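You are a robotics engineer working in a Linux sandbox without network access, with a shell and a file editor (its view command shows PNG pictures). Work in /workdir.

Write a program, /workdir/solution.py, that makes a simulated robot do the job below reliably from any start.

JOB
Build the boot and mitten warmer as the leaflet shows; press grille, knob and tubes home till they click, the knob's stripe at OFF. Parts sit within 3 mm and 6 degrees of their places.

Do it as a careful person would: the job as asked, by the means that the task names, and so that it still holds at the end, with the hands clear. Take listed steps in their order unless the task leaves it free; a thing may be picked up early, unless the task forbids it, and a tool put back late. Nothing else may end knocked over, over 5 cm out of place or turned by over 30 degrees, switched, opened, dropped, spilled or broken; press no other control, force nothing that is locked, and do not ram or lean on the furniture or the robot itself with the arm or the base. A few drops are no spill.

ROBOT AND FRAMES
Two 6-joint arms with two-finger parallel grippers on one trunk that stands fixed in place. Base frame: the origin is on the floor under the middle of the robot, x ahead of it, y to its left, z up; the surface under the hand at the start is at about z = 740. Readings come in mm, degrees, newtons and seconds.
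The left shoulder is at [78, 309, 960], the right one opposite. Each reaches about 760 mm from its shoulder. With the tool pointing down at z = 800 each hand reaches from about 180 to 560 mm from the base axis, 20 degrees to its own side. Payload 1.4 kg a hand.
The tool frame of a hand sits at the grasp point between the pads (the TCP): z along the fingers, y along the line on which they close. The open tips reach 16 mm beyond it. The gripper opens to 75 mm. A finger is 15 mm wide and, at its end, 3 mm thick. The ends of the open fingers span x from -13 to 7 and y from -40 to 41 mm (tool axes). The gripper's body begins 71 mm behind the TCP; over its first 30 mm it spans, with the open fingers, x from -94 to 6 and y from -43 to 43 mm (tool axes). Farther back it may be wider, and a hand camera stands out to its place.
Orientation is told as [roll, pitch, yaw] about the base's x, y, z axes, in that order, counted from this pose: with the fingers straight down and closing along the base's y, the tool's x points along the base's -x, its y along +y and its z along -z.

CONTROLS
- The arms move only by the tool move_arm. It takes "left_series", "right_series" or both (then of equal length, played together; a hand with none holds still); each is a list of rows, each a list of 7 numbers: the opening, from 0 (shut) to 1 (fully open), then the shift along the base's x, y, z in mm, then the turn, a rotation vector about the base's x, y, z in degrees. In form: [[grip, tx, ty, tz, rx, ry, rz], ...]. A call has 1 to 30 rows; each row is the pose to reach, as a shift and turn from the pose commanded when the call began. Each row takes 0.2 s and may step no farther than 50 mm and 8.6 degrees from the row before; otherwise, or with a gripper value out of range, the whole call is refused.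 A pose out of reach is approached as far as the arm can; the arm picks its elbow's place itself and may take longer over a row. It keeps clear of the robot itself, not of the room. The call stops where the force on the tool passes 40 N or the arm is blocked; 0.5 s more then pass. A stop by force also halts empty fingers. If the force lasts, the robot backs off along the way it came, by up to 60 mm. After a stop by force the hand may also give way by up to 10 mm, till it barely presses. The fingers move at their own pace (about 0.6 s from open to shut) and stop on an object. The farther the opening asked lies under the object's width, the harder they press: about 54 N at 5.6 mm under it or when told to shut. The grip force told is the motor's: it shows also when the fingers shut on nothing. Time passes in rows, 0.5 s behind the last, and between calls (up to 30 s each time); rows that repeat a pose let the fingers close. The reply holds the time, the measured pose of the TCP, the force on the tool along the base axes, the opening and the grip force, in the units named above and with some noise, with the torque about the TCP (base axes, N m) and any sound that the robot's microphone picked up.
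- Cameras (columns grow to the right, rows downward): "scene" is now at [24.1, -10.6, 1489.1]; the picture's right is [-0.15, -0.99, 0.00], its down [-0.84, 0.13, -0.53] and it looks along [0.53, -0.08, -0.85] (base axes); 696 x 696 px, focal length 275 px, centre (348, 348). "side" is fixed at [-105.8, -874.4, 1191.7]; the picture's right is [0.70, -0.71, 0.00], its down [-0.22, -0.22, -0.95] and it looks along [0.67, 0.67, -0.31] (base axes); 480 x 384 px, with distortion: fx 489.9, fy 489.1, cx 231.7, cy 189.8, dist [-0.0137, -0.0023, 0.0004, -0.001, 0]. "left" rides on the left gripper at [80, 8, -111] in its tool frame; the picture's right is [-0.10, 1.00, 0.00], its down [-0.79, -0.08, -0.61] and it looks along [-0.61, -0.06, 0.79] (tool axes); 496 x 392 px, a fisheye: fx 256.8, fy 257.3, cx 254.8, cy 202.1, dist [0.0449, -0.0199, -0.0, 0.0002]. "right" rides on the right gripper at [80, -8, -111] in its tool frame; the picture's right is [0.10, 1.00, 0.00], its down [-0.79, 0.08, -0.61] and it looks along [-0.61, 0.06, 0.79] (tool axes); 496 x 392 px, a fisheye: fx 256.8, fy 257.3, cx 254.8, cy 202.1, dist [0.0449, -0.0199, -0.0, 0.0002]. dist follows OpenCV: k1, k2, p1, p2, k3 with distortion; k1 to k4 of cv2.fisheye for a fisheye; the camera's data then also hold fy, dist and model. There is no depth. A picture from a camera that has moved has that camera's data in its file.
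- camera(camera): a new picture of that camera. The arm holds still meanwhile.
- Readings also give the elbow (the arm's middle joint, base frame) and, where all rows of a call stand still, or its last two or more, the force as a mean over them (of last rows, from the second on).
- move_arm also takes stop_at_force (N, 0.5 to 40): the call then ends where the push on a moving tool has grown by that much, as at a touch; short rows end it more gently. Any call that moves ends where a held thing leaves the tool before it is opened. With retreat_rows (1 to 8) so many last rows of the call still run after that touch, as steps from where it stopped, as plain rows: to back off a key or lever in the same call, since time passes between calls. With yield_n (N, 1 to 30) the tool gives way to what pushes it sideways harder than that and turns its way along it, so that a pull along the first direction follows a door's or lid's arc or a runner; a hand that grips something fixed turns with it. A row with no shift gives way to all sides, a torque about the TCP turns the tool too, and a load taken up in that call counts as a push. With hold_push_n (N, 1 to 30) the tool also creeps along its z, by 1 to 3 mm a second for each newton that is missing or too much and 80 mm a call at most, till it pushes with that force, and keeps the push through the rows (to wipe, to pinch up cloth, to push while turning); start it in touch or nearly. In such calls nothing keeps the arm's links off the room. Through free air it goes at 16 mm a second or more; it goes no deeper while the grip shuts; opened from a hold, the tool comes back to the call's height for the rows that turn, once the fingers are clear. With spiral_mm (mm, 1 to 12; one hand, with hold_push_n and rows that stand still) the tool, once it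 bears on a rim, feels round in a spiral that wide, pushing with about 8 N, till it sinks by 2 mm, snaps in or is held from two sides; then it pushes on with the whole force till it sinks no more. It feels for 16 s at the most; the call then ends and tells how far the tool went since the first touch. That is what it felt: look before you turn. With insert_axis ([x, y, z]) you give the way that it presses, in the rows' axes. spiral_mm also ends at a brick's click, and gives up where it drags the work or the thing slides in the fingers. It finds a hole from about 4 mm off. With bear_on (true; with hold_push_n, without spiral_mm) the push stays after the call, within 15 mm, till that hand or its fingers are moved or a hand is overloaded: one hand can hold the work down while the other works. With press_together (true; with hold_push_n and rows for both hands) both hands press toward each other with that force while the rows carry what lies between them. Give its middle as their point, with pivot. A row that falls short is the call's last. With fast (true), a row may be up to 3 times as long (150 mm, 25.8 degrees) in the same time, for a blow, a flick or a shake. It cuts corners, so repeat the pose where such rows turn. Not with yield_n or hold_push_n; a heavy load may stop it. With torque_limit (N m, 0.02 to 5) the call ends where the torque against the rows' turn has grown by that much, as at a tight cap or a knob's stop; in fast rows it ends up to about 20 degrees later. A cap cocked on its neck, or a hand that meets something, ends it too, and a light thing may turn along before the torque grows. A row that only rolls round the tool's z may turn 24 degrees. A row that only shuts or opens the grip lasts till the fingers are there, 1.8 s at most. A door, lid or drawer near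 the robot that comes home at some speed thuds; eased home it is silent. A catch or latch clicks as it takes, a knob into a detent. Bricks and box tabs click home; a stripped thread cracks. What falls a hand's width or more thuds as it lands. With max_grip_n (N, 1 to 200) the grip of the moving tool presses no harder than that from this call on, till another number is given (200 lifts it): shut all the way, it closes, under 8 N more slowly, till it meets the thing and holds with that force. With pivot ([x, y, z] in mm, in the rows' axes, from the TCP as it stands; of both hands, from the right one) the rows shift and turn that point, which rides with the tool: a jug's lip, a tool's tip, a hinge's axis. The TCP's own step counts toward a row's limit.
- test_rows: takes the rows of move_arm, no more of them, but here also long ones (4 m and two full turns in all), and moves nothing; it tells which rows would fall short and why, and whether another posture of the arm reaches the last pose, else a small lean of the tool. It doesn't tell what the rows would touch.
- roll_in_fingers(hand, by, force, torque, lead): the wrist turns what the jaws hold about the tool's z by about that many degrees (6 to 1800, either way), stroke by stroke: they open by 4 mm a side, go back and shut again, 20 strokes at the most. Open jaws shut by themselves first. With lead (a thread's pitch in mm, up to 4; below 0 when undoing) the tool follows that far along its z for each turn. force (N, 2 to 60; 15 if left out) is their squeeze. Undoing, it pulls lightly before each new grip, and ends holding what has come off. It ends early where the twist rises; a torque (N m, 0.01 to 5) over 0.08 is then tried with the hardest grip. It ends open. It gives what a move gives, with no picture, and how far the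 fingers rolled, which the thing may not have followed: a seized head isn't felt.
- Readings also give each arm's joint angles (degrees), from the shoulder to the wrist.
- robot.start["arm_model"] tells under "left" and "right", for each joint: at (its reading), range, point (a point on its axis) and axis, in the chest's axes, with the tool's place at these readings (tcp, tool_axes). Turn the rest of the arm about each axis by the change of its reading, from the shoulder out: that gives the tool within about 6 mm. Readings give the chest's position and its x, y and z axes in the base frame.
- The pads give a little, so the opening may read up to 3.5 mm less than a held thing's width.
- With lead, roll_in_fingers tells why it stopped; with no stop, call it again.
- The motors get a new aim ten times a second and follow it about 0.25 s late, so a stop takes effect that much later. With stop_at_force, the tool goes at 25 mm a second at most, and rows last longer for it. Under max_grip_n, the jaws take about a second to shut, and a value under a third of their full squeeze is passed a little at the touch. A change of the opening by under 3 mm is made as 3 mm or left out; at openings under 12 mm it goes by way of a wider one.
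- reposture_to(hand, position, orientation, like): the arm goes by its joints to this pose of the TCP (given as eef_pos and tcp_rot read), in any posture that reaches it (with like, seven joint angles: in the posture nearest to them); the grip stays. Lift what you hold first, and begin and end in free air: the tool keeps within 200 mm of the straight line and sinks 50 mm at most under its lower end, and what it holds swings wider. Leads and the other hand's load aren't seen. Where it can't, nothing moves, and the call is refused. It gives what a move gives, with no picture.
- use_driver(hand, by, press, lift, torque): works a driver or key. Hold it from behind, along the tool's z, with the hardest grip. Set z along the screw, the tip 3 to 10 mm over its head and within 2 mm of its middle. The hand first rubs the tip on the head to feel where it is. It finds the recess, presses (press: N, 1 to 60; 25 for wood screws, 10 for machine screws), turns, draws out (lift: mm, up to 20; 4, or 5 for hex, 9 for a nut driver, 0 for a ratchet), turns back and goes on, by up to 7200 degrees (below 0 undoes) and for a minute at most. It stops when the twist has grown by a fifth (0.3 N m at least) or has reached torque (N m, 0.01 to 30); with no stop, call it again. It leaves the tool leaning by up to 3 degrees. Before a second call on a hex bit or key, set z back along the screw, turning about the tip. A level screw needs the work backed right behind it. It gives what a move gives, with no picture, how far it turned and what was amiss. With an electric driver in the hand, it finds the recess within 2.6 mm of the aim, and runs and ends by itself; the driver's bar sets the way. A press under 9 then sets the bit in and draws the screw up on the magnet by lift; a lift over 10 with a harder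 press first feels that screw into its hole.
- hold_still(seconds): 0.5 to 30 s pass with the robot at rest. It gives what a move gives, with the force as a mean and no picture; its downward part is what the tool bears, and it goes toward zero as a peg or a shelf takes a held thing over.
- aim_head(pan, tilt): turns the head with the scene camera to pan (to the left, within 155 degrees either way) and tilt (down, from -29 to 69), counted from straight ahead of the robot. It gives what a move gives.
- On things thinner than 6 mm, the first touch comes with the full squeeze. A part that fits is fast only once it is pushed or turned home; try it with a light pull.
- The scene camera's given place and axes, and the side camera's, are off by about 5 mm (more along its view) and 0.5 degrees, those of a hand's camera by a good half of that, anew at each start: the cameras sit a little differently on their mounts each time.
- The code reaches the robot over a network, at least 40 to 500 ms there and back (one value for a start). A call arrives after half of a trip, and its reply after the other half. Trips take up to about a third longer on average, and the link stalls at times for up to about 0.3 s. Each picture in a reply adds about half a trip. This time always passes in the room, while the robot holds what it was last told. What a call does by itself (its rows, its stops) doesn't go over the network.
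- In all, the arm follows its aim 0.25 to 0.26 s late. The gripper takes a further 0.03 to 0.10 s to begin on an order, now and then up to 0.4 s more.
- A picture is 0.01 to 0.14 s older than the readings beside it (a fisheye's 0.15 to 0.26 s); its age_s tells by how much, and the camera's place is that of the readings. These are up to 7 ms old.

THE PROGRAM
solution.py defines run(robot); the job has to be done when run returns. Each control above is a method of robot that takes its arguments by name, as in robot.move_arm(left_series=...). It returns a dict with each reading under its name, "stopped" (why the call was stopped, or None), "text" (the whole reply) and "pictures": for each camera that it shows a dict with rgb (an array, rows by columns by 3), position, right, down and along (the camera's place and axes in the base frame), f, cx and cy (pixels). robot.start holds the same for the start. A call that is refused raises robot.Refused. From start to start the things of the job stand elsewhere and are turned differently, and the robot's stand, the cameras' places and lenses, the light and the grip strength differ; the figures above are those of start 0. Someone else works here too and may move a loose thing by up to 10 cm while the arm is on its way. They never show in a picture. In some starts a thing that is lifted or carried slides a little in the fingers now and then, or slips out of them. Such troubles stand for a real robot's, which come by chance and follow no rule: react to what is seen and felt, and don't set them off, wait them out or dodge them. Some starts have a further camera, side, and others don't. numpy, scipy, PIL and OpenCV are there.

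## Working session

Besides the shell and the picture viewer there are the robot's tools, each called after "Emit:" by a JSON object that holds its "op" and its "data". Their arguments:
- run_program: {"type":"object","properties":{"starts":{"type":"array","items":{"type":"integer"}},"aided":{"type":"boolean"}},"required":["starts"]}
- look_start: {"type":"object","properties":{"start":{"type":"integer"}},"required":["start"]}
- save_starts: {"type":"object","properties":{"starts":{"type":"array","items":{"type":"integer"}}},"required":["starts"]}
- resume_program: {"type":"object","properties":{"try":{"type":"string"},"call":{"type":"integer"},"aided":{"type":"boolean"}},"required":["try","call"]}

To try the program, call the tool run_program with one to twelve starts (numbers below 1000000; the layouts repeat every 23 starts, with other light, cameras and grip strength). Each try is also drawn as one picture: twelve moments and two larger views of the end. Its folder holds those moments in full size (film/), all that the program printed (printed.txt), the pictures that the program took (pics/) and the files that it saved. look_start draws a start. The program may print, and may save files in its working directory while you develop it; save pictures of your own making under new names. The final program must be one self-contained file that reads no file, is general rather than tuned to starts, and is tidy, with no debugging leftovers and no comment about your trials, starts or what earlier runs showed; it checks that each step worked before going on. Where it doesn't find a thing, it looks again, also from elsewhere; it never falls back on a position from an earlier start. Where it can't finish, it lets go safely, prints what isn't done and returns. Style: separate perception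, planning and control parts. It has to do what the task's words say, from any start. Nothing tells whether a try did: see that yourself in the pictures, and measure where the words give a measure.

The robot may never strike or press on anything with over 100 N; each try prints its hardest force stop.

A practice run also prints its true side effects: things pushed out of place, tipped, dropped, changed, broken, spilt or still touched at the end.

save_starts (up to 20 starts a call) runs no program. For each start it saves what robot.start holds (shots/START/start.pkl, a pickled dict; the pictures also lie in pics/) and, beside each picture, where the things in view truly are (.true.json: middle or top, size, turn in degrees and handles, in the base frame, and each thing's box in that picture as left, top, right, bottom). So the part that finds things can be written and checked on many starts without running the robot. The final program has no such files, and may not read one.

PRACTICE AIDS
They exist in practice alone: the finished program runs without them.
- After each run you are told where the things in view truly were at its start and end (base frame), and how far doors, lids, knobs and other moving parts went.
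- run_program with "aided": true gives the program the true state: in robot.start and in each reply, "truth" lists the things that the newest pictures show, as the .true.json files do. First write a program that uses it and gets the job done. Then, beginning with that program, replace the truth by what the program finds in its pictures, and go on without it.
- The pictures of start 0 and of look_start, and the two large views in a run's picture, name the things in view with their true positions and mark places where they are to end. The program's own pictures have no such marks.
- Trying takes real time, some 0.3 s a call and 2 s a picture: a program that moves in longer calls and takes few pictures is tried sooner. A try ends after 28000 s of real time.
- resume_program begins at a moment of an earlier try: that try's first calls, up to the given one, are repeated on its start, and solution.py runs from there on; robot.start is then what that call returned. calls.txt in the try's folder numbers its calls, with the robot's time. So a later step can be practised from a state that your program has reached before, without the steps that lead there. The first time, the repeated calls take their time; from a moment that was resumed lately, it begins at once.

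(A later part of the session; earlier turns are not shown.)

Emit:
{"op": "run_program", "data": {"starts": [100,101,102,103,104,105,106,107,108,109,110,111], "aided": true}}

```text
start 100: the program ran to its end; ended at 686 s after 390 calls; force stops 0; side effects: none; picture: runs/035_start100/film.png
truly, at the start (base frame, mm): blower base middle [452.0, 88.0, 773.0], turned -90.0 degrees; fan impeller middle [608.0, 94.0, 753.0], turned -100.0 degrees; charcoal cartridge middle [432.0, -323.0, 760.0], turned 108.0 degrees; charcoal cartridge middle [422.0, -239.0, 760.0], turned 42.0 degrees; boot nozzle middle [313.0, -284.0, 774.0], turned 102.0 degrees; mitten nozzle middle [596.0, 21.0, 779.0], turned 140.0 degrees; mitten nozzle middle [308.0, -62.0, 779.0], turned -169.0 degrees; boot nozzle middle [378.0, -105.0, 774.0], turned 102.0 degrees; long air tube middle [591.0, 527.0, 768.0], turned 99.0 degrees; short air tube middle [387.0, 408.0, 756.0], turned -54.0 degrees; short air tube middle [429.0, 347.0, 756.0], turned -21.0 degrees; long air tube middle [615.0, 470.0, 764.0], turned 102.0 degrees; fan grille middle [303.0, 410.0, 750.0], turned -157.0 degrees; timer knob middle [334.0, 8.0, 749.0], turned -79.0 degrees; nozzle rack middle [500.0, -220.0, 749.0], turned -90.0 degrees; tube board middle [544.0, 455.0, 753.0], turned -102.0 degrees
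truly, at the end (base frame, mm): blower base middle [452.0, 88.0, 773.0], turned -90.0 degrees; fan impeller middle [418.0, 183.0, 788.0], turned -108.0 degrees; charcoal cartridge middle [418.0, 108.0, 795.0], turned -162.0 degrees; charcoal cartridge middle [418.0, 52.0, 795.0], turned -135.0 degrees; boot nozzle middle [313.0, -284.0, 774.0], turned 102.0 degrees; mitten nozzle middle [491.0, 51.0, 886.0], turned -147.0 degrees; mitten nozzle middle [707.0, -52.0, 757.0], turned -3.0 degrees; boot nozzle middle [378.0, -105.0, 774.0], turned 102.0 degrees; long air tube middle [591.0, 527.0, 768.0], turned 99.0 degrees; short air tube middle [491.0, 51.0, 820.0], turned 58.0 degrees; short air tube middle [490.0, 125.0, 820.0], turned -16.0 degrees; long air tube middle [615.0, 470.0, 764.0], turned 102.0 degrees; fan grille middle [418.0, 183.0, 799.0], turned -21.0 degrees; timer knob middle [419.0, -17.0, 805.0], turned -89.0 degrees; tube board middle [544.0, 455.0, 753.0], turned -102.0 degrees
DROP impeller [619.8 123.  794.5] lean 2
[34 70s] Setback: dropped.
DROP short tube [485.1  67.  892. ] lean 10
[197 369s] Setback: dropped.
DROP mitten nozzle [420.6  31.  974.6] lean 5
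[302 580s] Setback: dropped.
[332 635s] Setback: the mitten nozzle cannot be reached.
[335 638s] Setback: the mitten nozzle cannot be reached.
[338 640s] Setback: the mitten nozzle cannot be reached.
[341 642s] Setback: the mitten nozzle cannot be reached.
[344 645s] Setback: the mitten nozzle cannot be reached.
[347 647s] Setback: the mitten nozzle cannot be reached.
[350 649s] Setback: the mitten nozzle cannot be reached.
[353 652s] Setback: the mitten nozzle cannot be reached.
[356 654s] Setback: the mitten nozzle cannot be reached.
[359 656s] Setback: the mitten nozzle cannot be reached.
[362 659s] Setback: the mitten nozzle cannot be reached.
[365 661s] Setback: the mitten nozzle cannot be reached.
[368 664s] Setback: the mitten nozzle cannot be reached.
[371 666s] Setback: the mitten nozzle cannot be reached.
[374 668s] Setback: the mitten nozzle cannot be reached.
[377 670s] Setback: the mitten nozzle cannot be reached.
[380 673s] Setback: the mitten nozzle cannot be reached.
[383 675s] Setback: the mitten nozzle cannot be reached.
[386 678s] Setback: the mitten nozzle cannot be reached.
[389 680s] Setback: the mitten nozzle cannot be reached.
[390 686s] UNDONE ['mitten nozzle', 'long tube', 'long tube', 'boot nozzle', 'boot nozzle'] real 1320s cpu 57s pics 91

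start 101: the program ran to its end; ended at 1311 s after 588 calls; force stops 0; side effects: none; picture: runs/035_start101/film.png
truly, at the start (base frame, mm): blower base middle [547.0, -76.0, 773.0], turned -93.0 degrees; fan impeller middle [408.0, -107.0, 753.0], turned -18.0 degrees; charcoal cartridge middle [722.0, -227.0, 760.0], turned -108.0 degrees; charcoal cartridge middle [450.0, -487.0, 760.0], turned -6.0 degrees; boot nozzle middle [474.0, -382.0, 774.0], turned -150.0 degrees; mitten nozzle middle [453.0, -291.0, 779.0], turned 48.0 degrees; mitten nozzle middle [386.0, -396.0, 779.0], turned -75.0 degrees; boot nozzle middle [794.0, -370.0, 774.0], turned 26.0 degrees; long air tube middle [495.0, 311.0, 756.0], turned 23.0 degrees; short air tube middle [538.0, 194.0, 763.0], turned -74.0 degrees; short air tube middle [512.0, 133.0, 756.0], turned 54.0 degrees; long air tube middle [617.0, 302.0, 768.0], turned 63.0 degrees; fan grille middle [411.0, 195.0, 750.0], turned -44.0 degrees; timer knob middle [460.0, -540.0, 749.0], turned 45.0 degrees; tube board middle [600.0, 246.0, 753.0], turned -94.0 degrees
truly, at the end (base frame, mm): blower base middle [547.0, -76.0, 773.0], turned -93.0 degrees; fan impeller middle [518.0, 21.0, 788.0], turned 46.0 degrees; charcoal cartridge middle [514.0, -55.0, 795.0], turned -148.0 degrees; charcoal cartridge middle [511.0, -110.0, 795.0], turned 36.0 degrees; boot nozzle middle [580.0, -188.0, 927.0], turned -138.0 degrees; mitten nozzle middle [586.0, -41.0, 886.0], turned 121.0 degrees; mitten nozzle middle [583.0, -115.0, 886.0], turned -82.0 degrees; boot nozzle middle [590.0, 33.0, 927.0], turned 36.0 degrees; long air tube middle [579.0, -189.0, 843.0], turned 25.0 degrees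; short air tube middle [587.0, -41.0, 820.0], turned -172.0 degrees; short air tube middle [583.0, -115.0, 820.0], turned 167.0 degrees; long air tube middle [591.0, 33.0, 843.0], turned 32.0 degrees; fan grille middle [518.0, 21.0, 799.0], turned -60.0 degrees; timer knob middle [508.0, -179.0, 805.0], turned -93.0 degrees
DROP grille [431.7 115.1 846.8] lean 10
[78 175s] Setback: dropped.
DROP mitten nozzle [ 387.  -376.2  875. ] lean 16
[284 634s] Setback: dropped.
DROP long tube [566.3  67.6 913.6] lean 11
[371 823s] Setback: dropped.
[535 1182s] Setback: something is in the fingers' way.
[588 1311s] UNDONE [] real 2241s cpu 77s pics 122

start 102: the program ran to its end; ended at 4364 s after 1783 calls; force stops 0; side effects: none; picture: runs/035_start102/film.png
truly, at the start (base frame, mm): blower base middle [492.0, 24.0, 773.0], turned -95.0 degrees; fan impeller middle [306.0, 186.0, 753.0], turned -75.0 degrees; charcoal cartridge middle [278.0, -106.0, 760.0], turned 21.0 degrees; charcoal cartridge middle [651.0, -178.0, 760.0], turned 119.0 degrees; boot nozzle middle [411.0, -456.0, 774.0], turned 74.0 degrees; mitten nozzle middle [403.0, -206.0, 779.0], turned 88.0 degrees; mitten nozzle middle [318.0, -34.0, 779.0], turned -140.0 degrees; boot nozzle middle [391.0, -380.0, 774.0], turned -125.0 degrees; long air tube middle [418.0, 558.0, 756.0], turned -144.0 degrees; short air tube middle [557.0, 348.0, 756.0], turned 99.0 degrees; short air tube middle [422.0, 282.0, 764.0], turned -62.0 degrees; long air tube middle [410.0, 385.0, 764.0], turned -107.0 degrees; fan grille middle [380.0, 457.0, 750.0], turned 70.0 degrees; timer knob middle [337.0, -266.0, 749.0], turned 98.0 degrees; nozzle rack middle [500.0, -320.0, 749.0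], turned -90.0 degrees; tube board middle [474.0, 369.0, 753.0], turned -86.0 degrees
truly, at the end (base frame, mm): blower base middle [492.0, 24.0, 773.0], turned -95.0 degrees; fan impeller middle [466.0, 121.0, 788.0], turned 57.0 degrees; charcoal cartridge middle [278.0, -106.0, 760.0], turned 21.0 degrees; charcoal cartridge middle [651.0, -178.0, 760.0], turned 119.0 degrees; boot nozzle middle [411.0, -456.0, 774.0], turned 74.0 degrees; mitten nozzle middle [403.0, -206.0, 779.0], turned 88.0 degrees; mitten nozzle middle [318.0, -34.0, 779.0], turned -140.0 degrees; boot nozzle middle [391.0, -380.0, 774.0], turned -125.0 degrees; long air tube middle [418.0, 558.0, 756.0], turned -144.0 degrees; short air tube middle [557.0, 348.0, 756.0], turned 99.0 degrees; short air tube middle [422.0, 282.0, 764.0], turned -62.0 degrees; long air tube middle [410.0, 385.0, 764.0], turned -107.0 degrees; fan grille middle [326.0, 226.0, 750.0], turned 103.0 degrees; timer knob middle [337.0, -266.0, 749.0], turned 98.0 degrees; tube board middle [474.0, 369.0, 753.0], turned -86.0 degrees
DROP grille [420.4 400.3 832.3] lean 11
[57 121s] Setback: dropped.
[138 320s] Setback: the grille does not go in.
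[227 537s] Setback: the grille does not go in.
[316 752s] Setback: the grille does not go in.
[405 964s] Setback: the grille does not go in.
[496 1190s] Setback: the grille does not go in.
[585 1405s] Setback: the grille does not go in.
[674 1626s] Setback: the grille does not go in.
[763 1847s] Setback: the grille does not go in.
[853 2067s] Setback: the grille does not go in.
[943 2286s] Setback: the grille does not go in.
[1033 2509s] Setback: the grille does not go in.
[1123 2735s] Setback: the grille does not go in.
[1212 2954s] Setback: the grille does not go in.
[1321 3217s] Setback: the grille does not go in.
[1410 3445s] Setback: the grille does not go in.
[1501 3678s] Setback: the grille does not go in.
[1593 3904s] Setback: the grille does not go in.
[1682 4125s] Setback: the grille does not go in.
[1771 4342s] Setback: the grille does not go in.
[1783 4363s] UNDONE ['grille', 'knob', 'cartridge', 'cartridge', 'short tube', 'short tube', 'mitten nozzle', 'mitten nozzle', 'long tube', 'long tube', 'boot nozzle', 'boot nozzle'] real 6884s cpu 101s pics 269

start 103: the program ran to its end; ended at 755 s after 369 calls; force stops 0; side effects: none; picture: runs/035_start103/film.png
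truly, at the start (base frame, mm): blower base middle [664.0, -9.0, 773.0], turned 107.0 degrees; fan impeller middle [426.0, 179.0, 753.0], turned 25.0 degrees; charcoal cartridge middle [384.0, 83.0, 760.0], turned 28.0 degrees; charcoal cartridge middle [476.0, -115.0, 760.0], turned -79.0 degrees; boot nozzle middle [462.0, -262.0, 774.0], turned -73.0 degrees; mitten nozzle middle [409.0, -325.0, 779.0], turned 85.0 degrees; mitten nozzle middle [436.0, -408.0, 779.0], turned -37.0 degrees; boot nozzle middle [707.0, -360.0, 774.0], turned -130.0 degrees; long air tube middle [654.0, 551.0, 756.0], turned -45.0 degrees; short air tube middle [549.0, 324.0, 756.0], turned 24.0 degrees; short air tube middle [509.0, 198.0, 756.0], turned 7.0 degrees; long air tube middle [571.0, 421.0, 756.0], turned -158.0 degrees; fan grille middle [449.0, 315.0, 750.0], turned 71.0 degrees; timer knob middle [526.0, -401.0, 749.0], turned 161.0 degrees; nozzle rack middle [600.0, -320.0, 749.0], turned -90.0 degrees
truly, at the end (base frame, mm): blower base middle [664.0, -9.0, 773.0], turned 107.0 degrees; fan impeller middle [725.0, -90.0, 788.0], turned -31.0 degrees; charcoal cartridge middle [384.0, 83.0, 760.0], turned 28.0 degrees; charcoal cartridge middle [476.0, -115.0, 760.0], turned -79.0 degrees; boot nozzle middle [462.0, -262.0, 774.0], turned -73.0 degrees; mitten nozzle middle [409.0, -325.0, 779.0], turned 85.0 degrees; mitten nozzle middle [436.0, -408.0, 779.0], turned -37.0 degrees; boot nozzle middle [707.0, -360.0, 774.0], turned -130.0 degrees; long air tube middle [654.0, 551.0, 756.0], turned -45.0 degrees; short air tube middle [549.0, 324.0, 756.0], turned 24.0 degrees; short air tube middle [509.0, 198.0, 756.0], turned 7.0 degrees; long air tube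 middle [571.0, 421.0, 756.0], turned -158.0 degrees; fan grille middle [725.0, -90.0, 799.0], turned -144.0 degrees; timer knob middle [392.0, -174.0, 749.0], turned -167.0 degrees
DROP impeller [703.1 -33.3 845.4] lean 3
[40 75s] Setback: dropped.
DROP knob [ 439.  -163.9  865.8] lean 11
[157 303s] Setback: dropped.
[169 326s] Setback: the knob is not where it was.
[180 346s] Setback: the knob is not where it was.
[191 366s] Setback: the knob is not where it was.
[202 392s] Setback: the knob is not where it was.
[214 423s] Setback: the knob is not where it was.
[225 448s] Setback: the knob is not where it was.
[236 471s] Setback: the knob is not where it was.
[247 491s] Setback: the knob is not where it was.
[258 515s] Setback: the knob is not where it was.
[269 536s] Setback: the knob is not where it was.
[280 559s] Setback: the knob is not where it was.
[291 581s] Setback: the knob is not where it was.
[302 606s] Setback: the knob is not where it was.
[313 630s] Setback: the knob is not where it was.
[324 654s] Setback: the knob is not where it was.
[335 678s] Setback: the knob is not where it was.
[346 701s] Setback: the knob is not where it was.
[357 726s] Setback: the knob is not where it was.
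[368 751s] Setback: the knob is not where it was.
[369 755s] UNDONE ['knob', 'cartridge', 'cartridge', 'short tube', 'short tube', 'mitten nozzle', 'mitten nozzle', 'long tube', 'long tube', 'boot nozzle', 'boot nozzle'] real 1362s cpu 102s pics 113

start 104: the program ran to its end; ended at 989 s after 499 calls; force stops 0; side effects: none; picture: runs/035_start104/film.png
truly, at the start (base frame, mm): blower base middle [574.0, -66.0, 773.0], turned -47.0 degrees; fan impeller middle [453.0, 174.0, 753.0], turned -171.0 degrees; charcoal cartridge middle [365.0, 35.0, 760.0], turned -74.0 degrees; charcoal cartridge middle [353.0, -459.0, 760.0], turned -45.0 degrees; boot nozzle middle [357.0, -347.0, 774.0], turned 122.0 degrees; mitten nozzle middle [596.0, -570.0, 779.0], turned 8.0 degrees; mitten nozzle middle [430.0, -309.0, 779.0], turned -44.0 degrees; boot nozzle middle [437.0, -398.0, 774.0], turned 63.0 degrees; long air tube middle [658.0, 535.0, 756.0], turned 66.0 degrees; short air tube middle [693.0, 219.0, 756.0], turned 157.0 degrees; short air tube middle [520.0, 218.0, 756.0], turned 2.0 degrees; long air tube middle [685.0, 306.0, 762.0], turned -111.0 degrees; fan grille middle [426.0, 262.0, 750.0], turned 108.0 degrees; timer knob middle [361.0, -554.0, 749.0], turned -68.0 degrees; tube board middle [592.0, 270.0, 753.0], turned -101.0 degrees; nozzle rack middle [550.0, -370.0, 749.0], turned -90.0 degrees
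truly, at the end (base frame, mm): blower base middle [574.0, -66.0, 773.0], turned -47.0 degrees; fan impeller middle [485.0, -20.0, 788.0], turned 22.0 degrees; charcoal cartridge middle [572.0, -116.0, 795.0], turned -142.0 degrees; charcoal cartridge middle [535.0, -75.0, 795.0], turned -137.0 degrees; boot nozzle middle [527.0, 41.0, 927.0], turned 139.0 degrees; mitten nozzle middle [577.0, -13.0, 886.0], turned 21.0 degrees; mitten nozzle middle [626.0, -68.0, 886.0], turned 22.0 degrees; boot nozzle middle [677.0, -122.0, 927.0], turned 30.0 degrees; long air tube middle [677.0, -122.0, 843.0], turned -121.0 degrees; short air tube middle [627.0, -68.0, 820.0], turned 150.0 degrees; short air tube middle [577.0, -13.0, 820.0], turned 102.0 degrees; long air tube middle [527.0, 41.0, 843.0], turned -2.0 degrees; fan grille middle [484.0, -20.0, 799.0], turned -73.0 degrees; timer knob middle [620.0, -167.0, 805.0], turned -49.0 degrees
DROP knob [ 416.3 -532.8  796.4] lean 1
[103 191s] Setback: dropped.
DROP short tube [465.4 234.4 787.8] lean 89
[206 391s] Setback: dropped.
DROP mitten nozzle [551.3 -79.5 978.9] lean 9
[303 609s] Setback: dropped.
[401 791s] Setback: something is in the fingers' way.
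[499 989s] UNDONE [] real 1809s cpu 84s pics 107

start 105: the program ran to its end; ended at 1124 s after 527 calls; force stops 0; side effects: none; picture: runs/035_start105/film.png
truly, at the start (base frame, mm): blower base middle [460.0, -50.0, 773.0], turned -90.0 degrees; fan impeller middle [397.0, 420.0, 753.0], turned 11.0 degrees; charcoal cartridge middle [347.0, -238.0, 760.0], turned 119.0 degrees; charcoal cartridge middle [321.0, -72.0, 760.0], turned 156.0 degrees; boot nozzle middle [580.0, -406.0, 774.0], turned 174.0 degrees; mitten nozzle middle [563.0, -482.0, 779.0], turned 136.0 degrees; mitten nozzle middle [357.0, -303.0, 779.0], turned 105.0 degrees; boot nozzle middle [520.0, -295.0, 774.0], turned 33.0 degrees; long air tube middle [582.0, 364.0, 756.0], turned -159.0 degrees; short air tube middle [592.0, 238.0, 756.0], turned 126.0 degrees; short air tube middle [576.0, 105.0, 756.0], turned -22.0 degrees; long air tube middle [512.0, 275.0, 768.0], turned 84.0 degrees; fan grille middle [411.0, 289.0, 750.0], turned 27.0 degrees; timer knob middle [336.0, -403.0, 749.0], turned -166.0 degrees; nozzle rack middle [472.0, -409.0, 749.0], turned -88.0 degrees; tube board middle [500.0, 270.0, 753.0], turned -90.0 degrees
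truly, at the end (base frame, mm): blower base middle [414.0, -22.0, 773.0], turned -89.0 degrees; fan impeller middle [380.0, 72.0, 788.0], turned 145.0 degrees; charcoal cartridge middle [381.0, -59.0, 795.0], turned -46.0 degrees; charcoal cartridge middle [380.0, -3.0, 795.0], turned 179.0 degrees; boot nozzle middle [454.0, -133.0, 927.0], turned 160.0 degrees; mitten nozzle middle [452.0, 14.0, 886.0], turned 166.0 degrees; mitten nozzle middle [452.0, -59.0, 886.0], turned 82.0 degrees; boot nozzle middle [452.0, 89.0, 942.0], turned 175.0 degrees; long air tube middle [453.0, -133.0, 843.0], turned 98.0 degrees; short air tube middle [453.0, -59.0, 820.0], turned 99.0 degrees; short air tube middle [452.0, 15.0, 820.0], turned 56.0 degrees; long air tube middle [451.0, 89.0, 843.0], turned -33.0 degrees; fan grille middle [379.0, 72.0, 799.0], turned -115.0 degrees; timer knob middle [381.0, -128.0, 805.0], turned -90.0 degrees; nozzle rack middle [472.0, -409.0, 749.0], turned -88.0 degrees
DROP grille [455.2 235.3 858. ] lean 11
[57 124s] Setback: dropped.
DROP short tube [604.7  -3.7 922.1] lean 82
[218 445s] Setback: dropped.
DROP boot nozzle [ 512.9 -280.4  845.7] lean 2
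[443 949s] Setback: dropped.
[476 1013s] Setback: the boot nozzle is not as expected.
[527 1124s] UNDONE [] real 1945s cpu 98s pics 113

start 106: the program ran to its end; ended at 782 s after 320 calls; force stops 0; side effects: md filter0 on the floor; picture: runs/035_start106/film.png
truly, at the start (base frame, mm): blower base middle [571.0, 48.0, 773.0], turned -90.0 degrees; fan impeller middle [438.0, 192.0, 753.0], turned -47.0 degrees; charcoal cartridge middle [411.0, -88.0, 760.0], turned 42.0 degrees; charcoal cartridge middle [502.0, -209.0, 760.0], turned 144.0 degrees; boot nozzle middle [630.0, -445.0, 774.0], turned 133.0 degrees; mitten nozzle middle [503.0, -412.0, 779.0], turned 150.0 degrees; mitten nozzle middle [704.0, -67.0, 779.0], turned -90.0 degrees; boot nozzle middle [471.0, -273.0, 774.0], turned -96.0 degrees; long air tube middle [690.0, 483.0, 765.0], turned -38.0 degrees; short air tube middle [473.0, 403.0, 756.0], turned -169.0 degrees; short air tube middle [503.0, 347.0, 756.0], turned 127.0 degrees; long air tube middle [495.0, 471.0, 756.0], turned 16.0 degrees; fan grille middle [393.0, 461.0, 750.0], turned 14.0 degrees; timer knob middle [677.0, -149.0, 749.0], turned -50.0 degrees; nozzle rack middle [600.0, -270.0, 749.0], turned -90.0 degrees; tube board middle [661.0, 344.0, 753.0], turned -108.0 degrees
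truly, at the end (base frame, mm): blower base middle [571.0, 48.0, 773.0], turned -90.0 degrees; fan impeller middle [537.0, 143.0, 788.0], turned -38.0 degrees; charcoal cartridge middle [866.0, -478.0, 13.0], turned 104.0 degrees; charcoal cartridge middle [536.0, 12.0, 795.0], turned -73.0 degrees; boot nozzle middle [630.0, -445.0, 774.0], turned 133.0 degrees; mitten nozzle middle [503.0, -412.0, 779.0], turned 150.0 degrees; mitten nozzle middle [704.0, -67.0, 779.0], turned -90.0 degrees; boot nozzle middle [471.0, -273.0, 774.0], turned -96.0 degrees; long air tube middle [690.0, 483.0, 765.0], turned -38.0 degrees; short air tube middle [473.0, 403.0, 756.0], turned -169.0 degrees; short air tube middle [503.0, 347.0, 756.0], turned 127.0 degrees; long air tube middle [495.0, 471.0, 756.0], turned 16.0 degrees; fan grille middle [537.0, 143.0, 799.0], turned 166.0 degrees; timer knob middle [537.0, -57.0, 805.0], turned -90.0 degrees
DROP cartridge [489.8 -51.  945. ] lean 13
[130 275s] Setback: dropped.
[166 355s] Setback: the cartridge is not as expected.
[174 370s] Setback: the cartridge is not as expected.
[181 387s] Setback: the cartridge is not as expected.
[189 405s] Setback: the cartridge is not as expected.
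[197 430s] Setback: the cartridge lies otherwise than planned.
[205 451s] Setback: the cartridge lies otherwise than planned.
[213 472s] Setback: the cartridge is not as expected.
[222 501s] Setback: the cartridge is not as expected.
[226 513s] Setback: the cartridge is not where it was.
[231 525s] Setback: the cartridge is not where it was.
[236 538s] Setback: the cartridge is not where it was.
[253 589s] Setback: the cartridge is not as expected.
[264 629s] Setback: the fingers did not close on the cartridge.
[273 642s] Setback: the cartridge lies otherwise than planned.
[280 652s] Setback: the cartridge is not as expected.
[288 683s] Setback: the cartridge lies otherwise than planned.
[296 713s] Setback: the cartridge is not as expected.
[299 724s] Setback: the cartridge cannot be reached.
[303 735s] Setback: the cartridge is not where it was.
[319 776s] Setback: the cartridge is not where it was.
[320 782s] UNDONE ['cartridge', 'short tube', 'short tube', 'mitten nozzle', 'mitten nozzle', 'long tube', 'long tube', 'boot nozzle', 'boot nozzle'] real 1432s cpu 159s pics 78

start 107: the program ran to its end; ended at 862 s after 429 calls; force stops 0; side effects: none; picture: runs/035_start107/film.png
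truly, at the start (base frame, mm): blower base middle [486.0, 43.0, 773.0], turned 89.0 degrees; fan impeller middle [337.0, 252.0, 753.0], turned -7.0 degrees; charcoal cartridge middle [408.0, -442.0, 760.0], turned -139.0 degrees; charcoal cartridge middle [621.0, -144.0, 760.0], turned 8.0 degrees; boot nozzle middle [536.0, -454.0, 774.0], turned 37.0 degrees; mitten nozzle middle [355.0, 127.0, 779.0], turned 141.0 degrees; mitten nozzle middle [425.0, -169.0, 779.0], turned 37.0 degrees; boot nozzle middle [443.0, -271.0, 774.0], turned -134.0 degrees; long air tube middle [583.0, 518.0, 756.0], turned 58.0 degrees; short air tube middle [639.0, 303.0, 756.0], turned 167.0 degrees; short air tube middle [576.0, 252.0, 768.0], turned 156.0 degrees; long air tube middle [617.0, 426.0, 762.0], turned -147.0 degrees; fan grille middle [441.0, 470.0, 750.0], turned -150.0 degrees; timer knob middle [445.0, -369.0, 749.0], turned 36.0 degrees; tube board middle [550.0, 370.0, 753.0], turned -90.0 degrees; nozzle rack middle [550.0, -270.0, 749.0], turned -90.0 degrees
truly, at the end (base frame, mm): blower base middle [486.0, 43.0, 773.0], turned 89.0 degrees; fan impeller middle [518.0, -52.0, 788.0], turned -3.0 degrees; charcoal cartridge middle [520.0, 23.0, 795.0], turned -118.0 degrees; charcoal cartridge middle [520.0, 78.0, 795.0], turned 60.0 degrees; boot nozzle middle [536.0, -454.0, 774.0], turned 37.0 degrees; mitten nozzle middle [449.0, 81.0, 886.0], turned 95.0 degrees; mitten nozzle middle [448.0, 7.0, 886.0], turned 22.0 degrees; boot nozzle middle [443.0, -271.0, 774.0], turned -134.0 degrees; long air tube middle [449.0, 155.0, 843.0], turned 5.0 degrees; short air tube middle [448.0, 81.0, 820.0], turned 33.0 degrees; short air tube middle [447.0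, 7.0, 820.0], turned -72.0 degrees; long air tube middle [841.0, 552.0, 756.0], turned 29.0 degrees; fan grille middle [519.0, -52.0, 799.0], turned -166.0 degrees; timer knob middle [521.0, 148.0, 805.0], turned 88.0 degrees
DROP impeller [488.4  54.6 847.4] lean 7
[33 68s] Setback: dropped.
DROP short tube [500.5 318.9 822.6] lean 89
[202 403s] Setback: dropped.
[427 858s] Setback: the long tube is not where it was.
[429 862s] Setback: no place to look from.
[429 862s] Setback: no place to look from.
[429 862s] Setback: no place to look from.
[429 862s] Setback: no place to look from.
[429 862s] Setback: no place to look from.
[429 862s] Setback: no place to look from.
[429 862s] Setback: no place to look from.
[429 862s] Setback: no place to look from.
[429 862s] Setback: no place to look from.
[429 862s] Setback: no place to look from.
[429 862s] Setback: no place to look from.
[429 862s] Setback: no place to look from.
[429 862s] Setback: no place to look from.
[429 862s] Setback: no place to look from.
[429 862s] Setback: no place to look from.
[429 862s] Setback: no place to look from.
[429 862s] Setback: no place to look from.
[429 862s] Setback: no place to look from.
[429 862s] Setback: no place to look from.
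[429 862s] UNDONE ['long tube', 'boot nozzle', 'boot nozzle'] real 1734s cpu 91s pics 91

start 108: the program ran to its end; ended at 1360 s after 658 calls; force stops 0; side effects: none; picture: runs/035_start108/film.png
truly, at the start (base frame, mm): blower base middle [565.0, -71.0, 773.0], turned 1.0 degrees; fan impeller middle [377.0, 75.0, 753.0], turned 103.0 degrees; charcoal cartridge middle [366.0, -75.0, 760.0], turned -96.0 degrees; charcoal cartridge middle [358.0, -352.0, 760.0], turned 130.0 degrees; boot nozzle middle [435.0, -432.0, 774.0], turned -151.0 degrees; mitten nozzle middle [569.0, -188.0, 779.0], turned -61.0 degrees; mitten nozzle middle [501.0, -212.0, 779.0], turned 30.0 degrees; boot nozzle middle [430.0, -257.0, 774.0], turned -119.0 degrees; long air tube middle [771.0, 236.0, 756.0], turned -58.0 degrees; short air tube middle [548.0, 219.0, 763.0], turned 147.0 degrees; short air tube middle [698.0, 57.0, 756.0], turned 147.0 degrees; long air tube middle [544.0, 269.0, 762.0], turned -104.0 degrees; fan grille middle [443.0, 365.0, 750.0], turned 98.0 degrees; timer knob middle [721.0, -369.0, 749.0], turned 64.0 degrees; nozzle rack middle [550.0, -370.0, 749.0], turned -90.0 degrees
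truly, at the end (base frame, mm): blower base middle [565.0, -71.0, 773.0], turned 1.0 degrees; fan impeller middle [470.0, -106.0, 788.0], turned -153.0 degrees; charcoal cartridge middle [545.0, -104.0, 795.0], turned -137.0 degrees; charcoal cartridge middle [601.0, -104.0, 795.0], turned -178.0 degrees; boot nozzle middle [453.0, -34.0, 927.0], turned -143.0 degrees; mitten nozzle middle [601.0, -32.0, 886.0], turned -126.0 degrees; mitten nozzle middle [527.0, -33.0, 893.0], turned -114.0 degrees; boot nozzle middle [675.0, -31.0, 926.0], turned -42.0 degrees; long air tube middle [675.0, -31.0, 843.0], turned 27.0 degrees; short air tube middle [527.0, -33.0, 820.0], turned 90.0 degrees; short air tube middle [601.0, -32.0, 820.0], turned 125.0 degrees; long air tube middle [453.0, -34.0, 843.0], turned -14.0 degrees; fan grille middle [470.0, -106.0, 799.0], turned 25.0 degrees; timer knob middle [670.0, -103.0, 805.0], turned -1.0 degrees
DROP impeller [401.3 -12.8 872.8] lean 9
[33 68s] Setback: dropped.
DROP mitten nozzle [ 516.1 -185.1  899. ] lean 4
[383 797s] Setback: dropped.
[415 856s] Setback: the mitten nozzle is not as expected.
[424 878s] Setback: the mitten nozzle is not as expected.
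[453 934s] Setback: the mitten nozzle is not as expected.
DROP boot nozzle [ 445.6 -248.3  830.6] lean 2
[573 1194s] Setback: dropped.
[658 1360s] UNDONE [] real 2288s cpu 151s pics 138

start 109: the program ran to its end; ended at 897 s after 400 calls; force stops 0; side effects: none; picture: runs/035_start109/film.png
truly, at the start (base frame, mm): blower base middle [557.0, 111.0, 773.0], turned -101.0 degrees; fan impeller middle [394.0, 283.0, 753.0], turned -105.0 degrees; charcoal cartridge middle [382.0, 70.0, 760.0], turned -137.0 degrees; charcoal cartridge middle [415.0, 187.0, 760.0], turned 165.0 degrees; boot nozzle middle [417.0, -262.0, 774.0], turned -165.0 degrees; mitten nozzle middle [369.0, -28.0, 779.0], turned -158.0 degrees; mitten nozzle middle [393.0, -188.0, 779.0], turned -98.0 degrees; boot nozzle middle [627.0, -255.0, 774.0], turned -27.0 degrees; long air tube middle [656.0, 506.0, 756.0], turned -51.0 degrees; short air tube middle [490.0, 393.0, 763.0], turned -116.0 degrees; short air tube middle [639.0, 336.0, 756.0], turned 69.0 degrees; long air tube middle [416.0, 429.0, 756.0], turned 110.0 degrees; fan grille middle [380.0, 492.0, 750.0], turned 127.0 degrees; timer knob middle [471.0, -352.0, 749.0], turned -69.0 degrees; tube board middle [550.0, 420.0, 753.0], turned -90.0 degrees; nozzle rack middle [550.0, -220.0, 749.0], turned -90.0 degrees
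truly, at the end (base frame, mm): blower base middle [527.0, 111.0, 773.0], turned -100.0 degrees; fan impeller middle [510.0, 211.0, 788.0], turned 79.0 degrees; charcoal cartridge middle [382.0, 70.0, 760.0], turned -137.0 degrees; charcoal cartridge middle [415.0, 187.0, 760.0], turned 165.0 degrees; boot nozzle middle [417.0, -262.0, 774.0], turned -165.0 degrees; mitten nozzle middle [369.0, -28.0, 779.0], turned -158.0 degrees; mitten nozzle middle [393.0, -188.0, 779.0], turned -98.0 degrees; boot nozzle middle [627.0, -255.0, 774.0], turned -27.0 degrees; long air tube middle [656.0, 506.0, 756.0], turned -51.0 degrees; short air tube middle [490.0, 393.0, 763.0], turned -116.0 degrees; short air tube middle [639.0, 336.0, 756.0], turned 69.0 degrees; long air tube middle [416.0, 429.0, 756.0], turned 110.0 degrees; fan grille middle [510.0, 210.0, 799.0], turned -79.0 degrees; timer knob middle [338.0, -115.0, 749.0], turned -46.0 degrees; tube board middle [550.0, 420.0, 753.0], turned -90.0 degrees
DROP knob [ 511.2 -235.9  808.8] lean 0
[103 227s] Setback: dropped.
[116 255s] Setback: the knob is not where it was.
[127 281s] Setback: the knob is not where it was.
[138 302s] Setback: the knob is not where it was.
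[150 329s] Setback: the knob is not where it was.
[161 353s] Setback: the knob is not where it was.
[173 381s] Setback: the knob is not where it was.
[184 402s] Setback: the knob is not where it was.
[195 422s] Setback: the knob is not where it was.
[207 452s] Setback: the knob is not where it was.
[218 476s] Setback: the knob is not where it was.
[227 497s] Setback: the knob is not as expected.
[235 512s] Setback: the knob is not as expected.
[246 536s] Setback: the knob is not as expected.
[255 555s] Setback: the knob is not as expected.
[269 587s] Setback: the knob is not where it was.
[280 613s] Setback: the knob is not where it was.
[367 829s] Setback: the knob does not go in.
[388 867s] Setback: the knob is not where it was.
[399 890s] Setback: the knob is not where it was.
[400 897s] UNDONE ['knob', 'cartridge', 'cartridge', 'short tube', 'short tube', 'mitten nozzle', 'mitten nozzle', 'long tube', 'long tube', 'boot nozzle', 'boot nozzle'] real 1529s cpu 57s pics 106

start 110: the program ran to its end; ended at 1124 s after 529 calls; force stops 0; side effects: none; picture: runs/035_start110/film.png
truly, at the start (base frame, mm): blower base middle [486.0, 93.0, 773.0], turned 179.0 degrees; fan impeller middle [365.0, 224.0, 753.0], turned 74.0 degrees; charcoal cartridge middle [614.0, -51.0, 760.0], turned 95.0 degrees; charcoal cartridge middle [380.0, -150.0, 760.0], turned -108.0 degrees; boot nozzle middle [443.0, -244.0, 774.0], turned 133.0 degrees; mitten nozzle middle [590.0, -431.0, 779.0], turned 84.0 degrees; mitten nozzle middle [450.0, -383.0, 779.0], turned -165.0 degrees; boot nozzle middle [490.0, -91.0, 774.0], turned -29.0 degrees; long air tube middle [412.0, 521.0, 756.0], turned 84.0 degrees; short air tube middle [496.0, 307.0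, 756.0], turned 175.0 degrees; short air tube middle [510.0, 223.0, 756.0], turned -126.0 degrees; long air tube middle [468.0, 449.0, 763.0], turned -79.0 degrees; fan grille middle [331.0, 450.0, 750.0], turned -62.0 degrees; timer knob middle [396.0, -345.0, 749.0], turned 179.0 degrees; nozzle rack middle [550.0, -270.0, 749.0], turned -90.0 degrees; tube board middle [550.0, 370.0, 753.0], turned -90.0 degrees
truly, at the end (base frame, mm): blower base middle [486.0, 93.0, 773.0], turned 179.0 degrees; fan impeller middle [582.0, 125.0, 788.0], turned 35.0 degrees; charcoal cartridge middle [451.0, 128.0, 795.0], turned 131.0 degrees; charcoal cartridge middle [507.0, 126.0, 795.0], turned -31.0 degrees; boot nozzle middle [375.0, 57.0, 927.0], turned 130.0 degrees; mitten nozzle middle [522.0, 54.0, 886.0], turned -172.0 degrees; mitten nozzle middle [448.0, 56.0, 886.0], turned -21.0 degrees; boot nozzle middle [596.0, 52.0, 927.0], turned -67.0 degrees; long air tube middle [596.0, 53.0, 843.0], turned 13.0 degrees; short air tube middle [522.0, 54.0, 820.0], turned 52.0 degrees; short air tube middle [448.0, 56.0, 820.0], turned 126.0 degrees; long air tube middle [374.0, 57.0, 843.0], turned -8.0 degrees; fan grille middle [582.0, 125.0, 799.0], turned -161.0 degrees; timer knob middle [382.0, 129.0, 805.0], turned 178.0 degrees
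DROP cartridge [463.7 -32.6 890.2] lean 8
[131 273s] Setback: dropped.
DROP mitten nozzle [ 495.1 -291.5  844.9] lean 0
[283 604s] Setback: dropped.
[320 678s] Setback: the mitten nozzle is not as expected.
[348 728s] Setback: the mitten nozzle is not as expected.
[356 738s] Setback: the mitten nozzle is not as expected.
[364 756s] Setback: the mitten nozzle lies otherwise than planned.
DROP long tube [415.5 332.5 795. ] lean 89
[408 860s] Setback: dropped.
[529 1124s] UNDONE [] real 1948s cpu 79s pics 111

start 111: the program ran to its end; ended at 943 s after 478 calls; force stops 0; side effects: none; picture: runs/035_start111/film.png
truly, at the start (base frame, mm): blower base middle [456.0, -41.0, 773.0], turned -89.0 degrees; fan impeller middle [471.0, 181.0, 753.0], turned -6.0 degrees; charcoal cartridge middle [327.0, -325.0, 760.0], turned -111.0 degrees; charcoal cartridge middle [346.0, -212.0, 760.0], turned -110.0 degrees; boot nozzle middle [393.0, -296.0, 774.0], turned -91.0 degrees; mitten nozzle middle [294.0, -46.0, 779.0], turned -115.0 degrees; mitten nozzle middle [574.0, -182.0, 779.0], turned 71.0 degrees; boot nozzle middle [336.0, -577.0, 774.0], turned -171.0 degrees; long air tube middle [680.0, 497.0, 756.0], turned 52.0 degrees; short air tube middle [393.0, 246.0, 756.0], turned 152.0 degrees; short air tube middle [641.0, 217.0, 762.0], turned -105.0 degrees; long air tube middle [654.0, 284.0, 763.0], turned -81.0 degrees; fan grille middle [416.0, 391.0, 750.0], turned -87.0 degrees; timer knob middle [413.0, -361.0, 749.0], turned 106.0 degrees; nozzle rack middle [500.0, -370.0, 749.0], turned -90.0 degrees; tube board middle [579.0, 290.0, 753.0], turned -97.0 degrees
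truly, at the end (base frame, mm): blower base middle [456.0, -41.0, 773.0], turned -89.0 degrees; charcoal cartridge middle [422.0, -78.0, 795.0], turned 123.0 degrees; charcoal cartridge middle [422.0, -21.0, 795.0], turned -4.0 degrees; boot nozzle middle [495.0, -151.0, 927.0], turned -23.0 degrees; mitten nozzle middle [494.0, -3.0, 886.0], turned 101.0 degrees; mitten nozzle middle [494.0, -77.0, 886.0], turned 147.0 degrees; boot nozzle middle [492.0, 70.0, 927.0], turned -58.0 degrees; long air tube middle [492.0, 71.0, 843.0], turned 34.0 degrees; short air tube middle [494.0, -77.0, 820.0], turned 115.0 degrees; short air tube middle [493.0, -3.0, 820.0], turned -5.0 degrees; long air tube middle [495.0, -151.0, 843.0], turned -174.0 degrees; fan grille middle [420.0, 54.0, 799.0], turned -123.0 degrees; timer knob middle [423.0, -146.0, 805.0], turned -89.0 degrees; nozzle rack middle [500.0, -370.0, 749.0], turned -90.0 degrees
DROP grille [440.8 184.  837.1] lean 6
[60 116s] Setback: dropped.
DROP knob [ 427.2 -121.1  970.9] lean 23
[120 227s] Setback: dropped.
DROP mitten nozzle [335.5 -61.1 871.2] lean 6
[276 529s] Setback: dropped.
[478 943s] UNDONE [] real 1794s cpu 70s pics 103
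```

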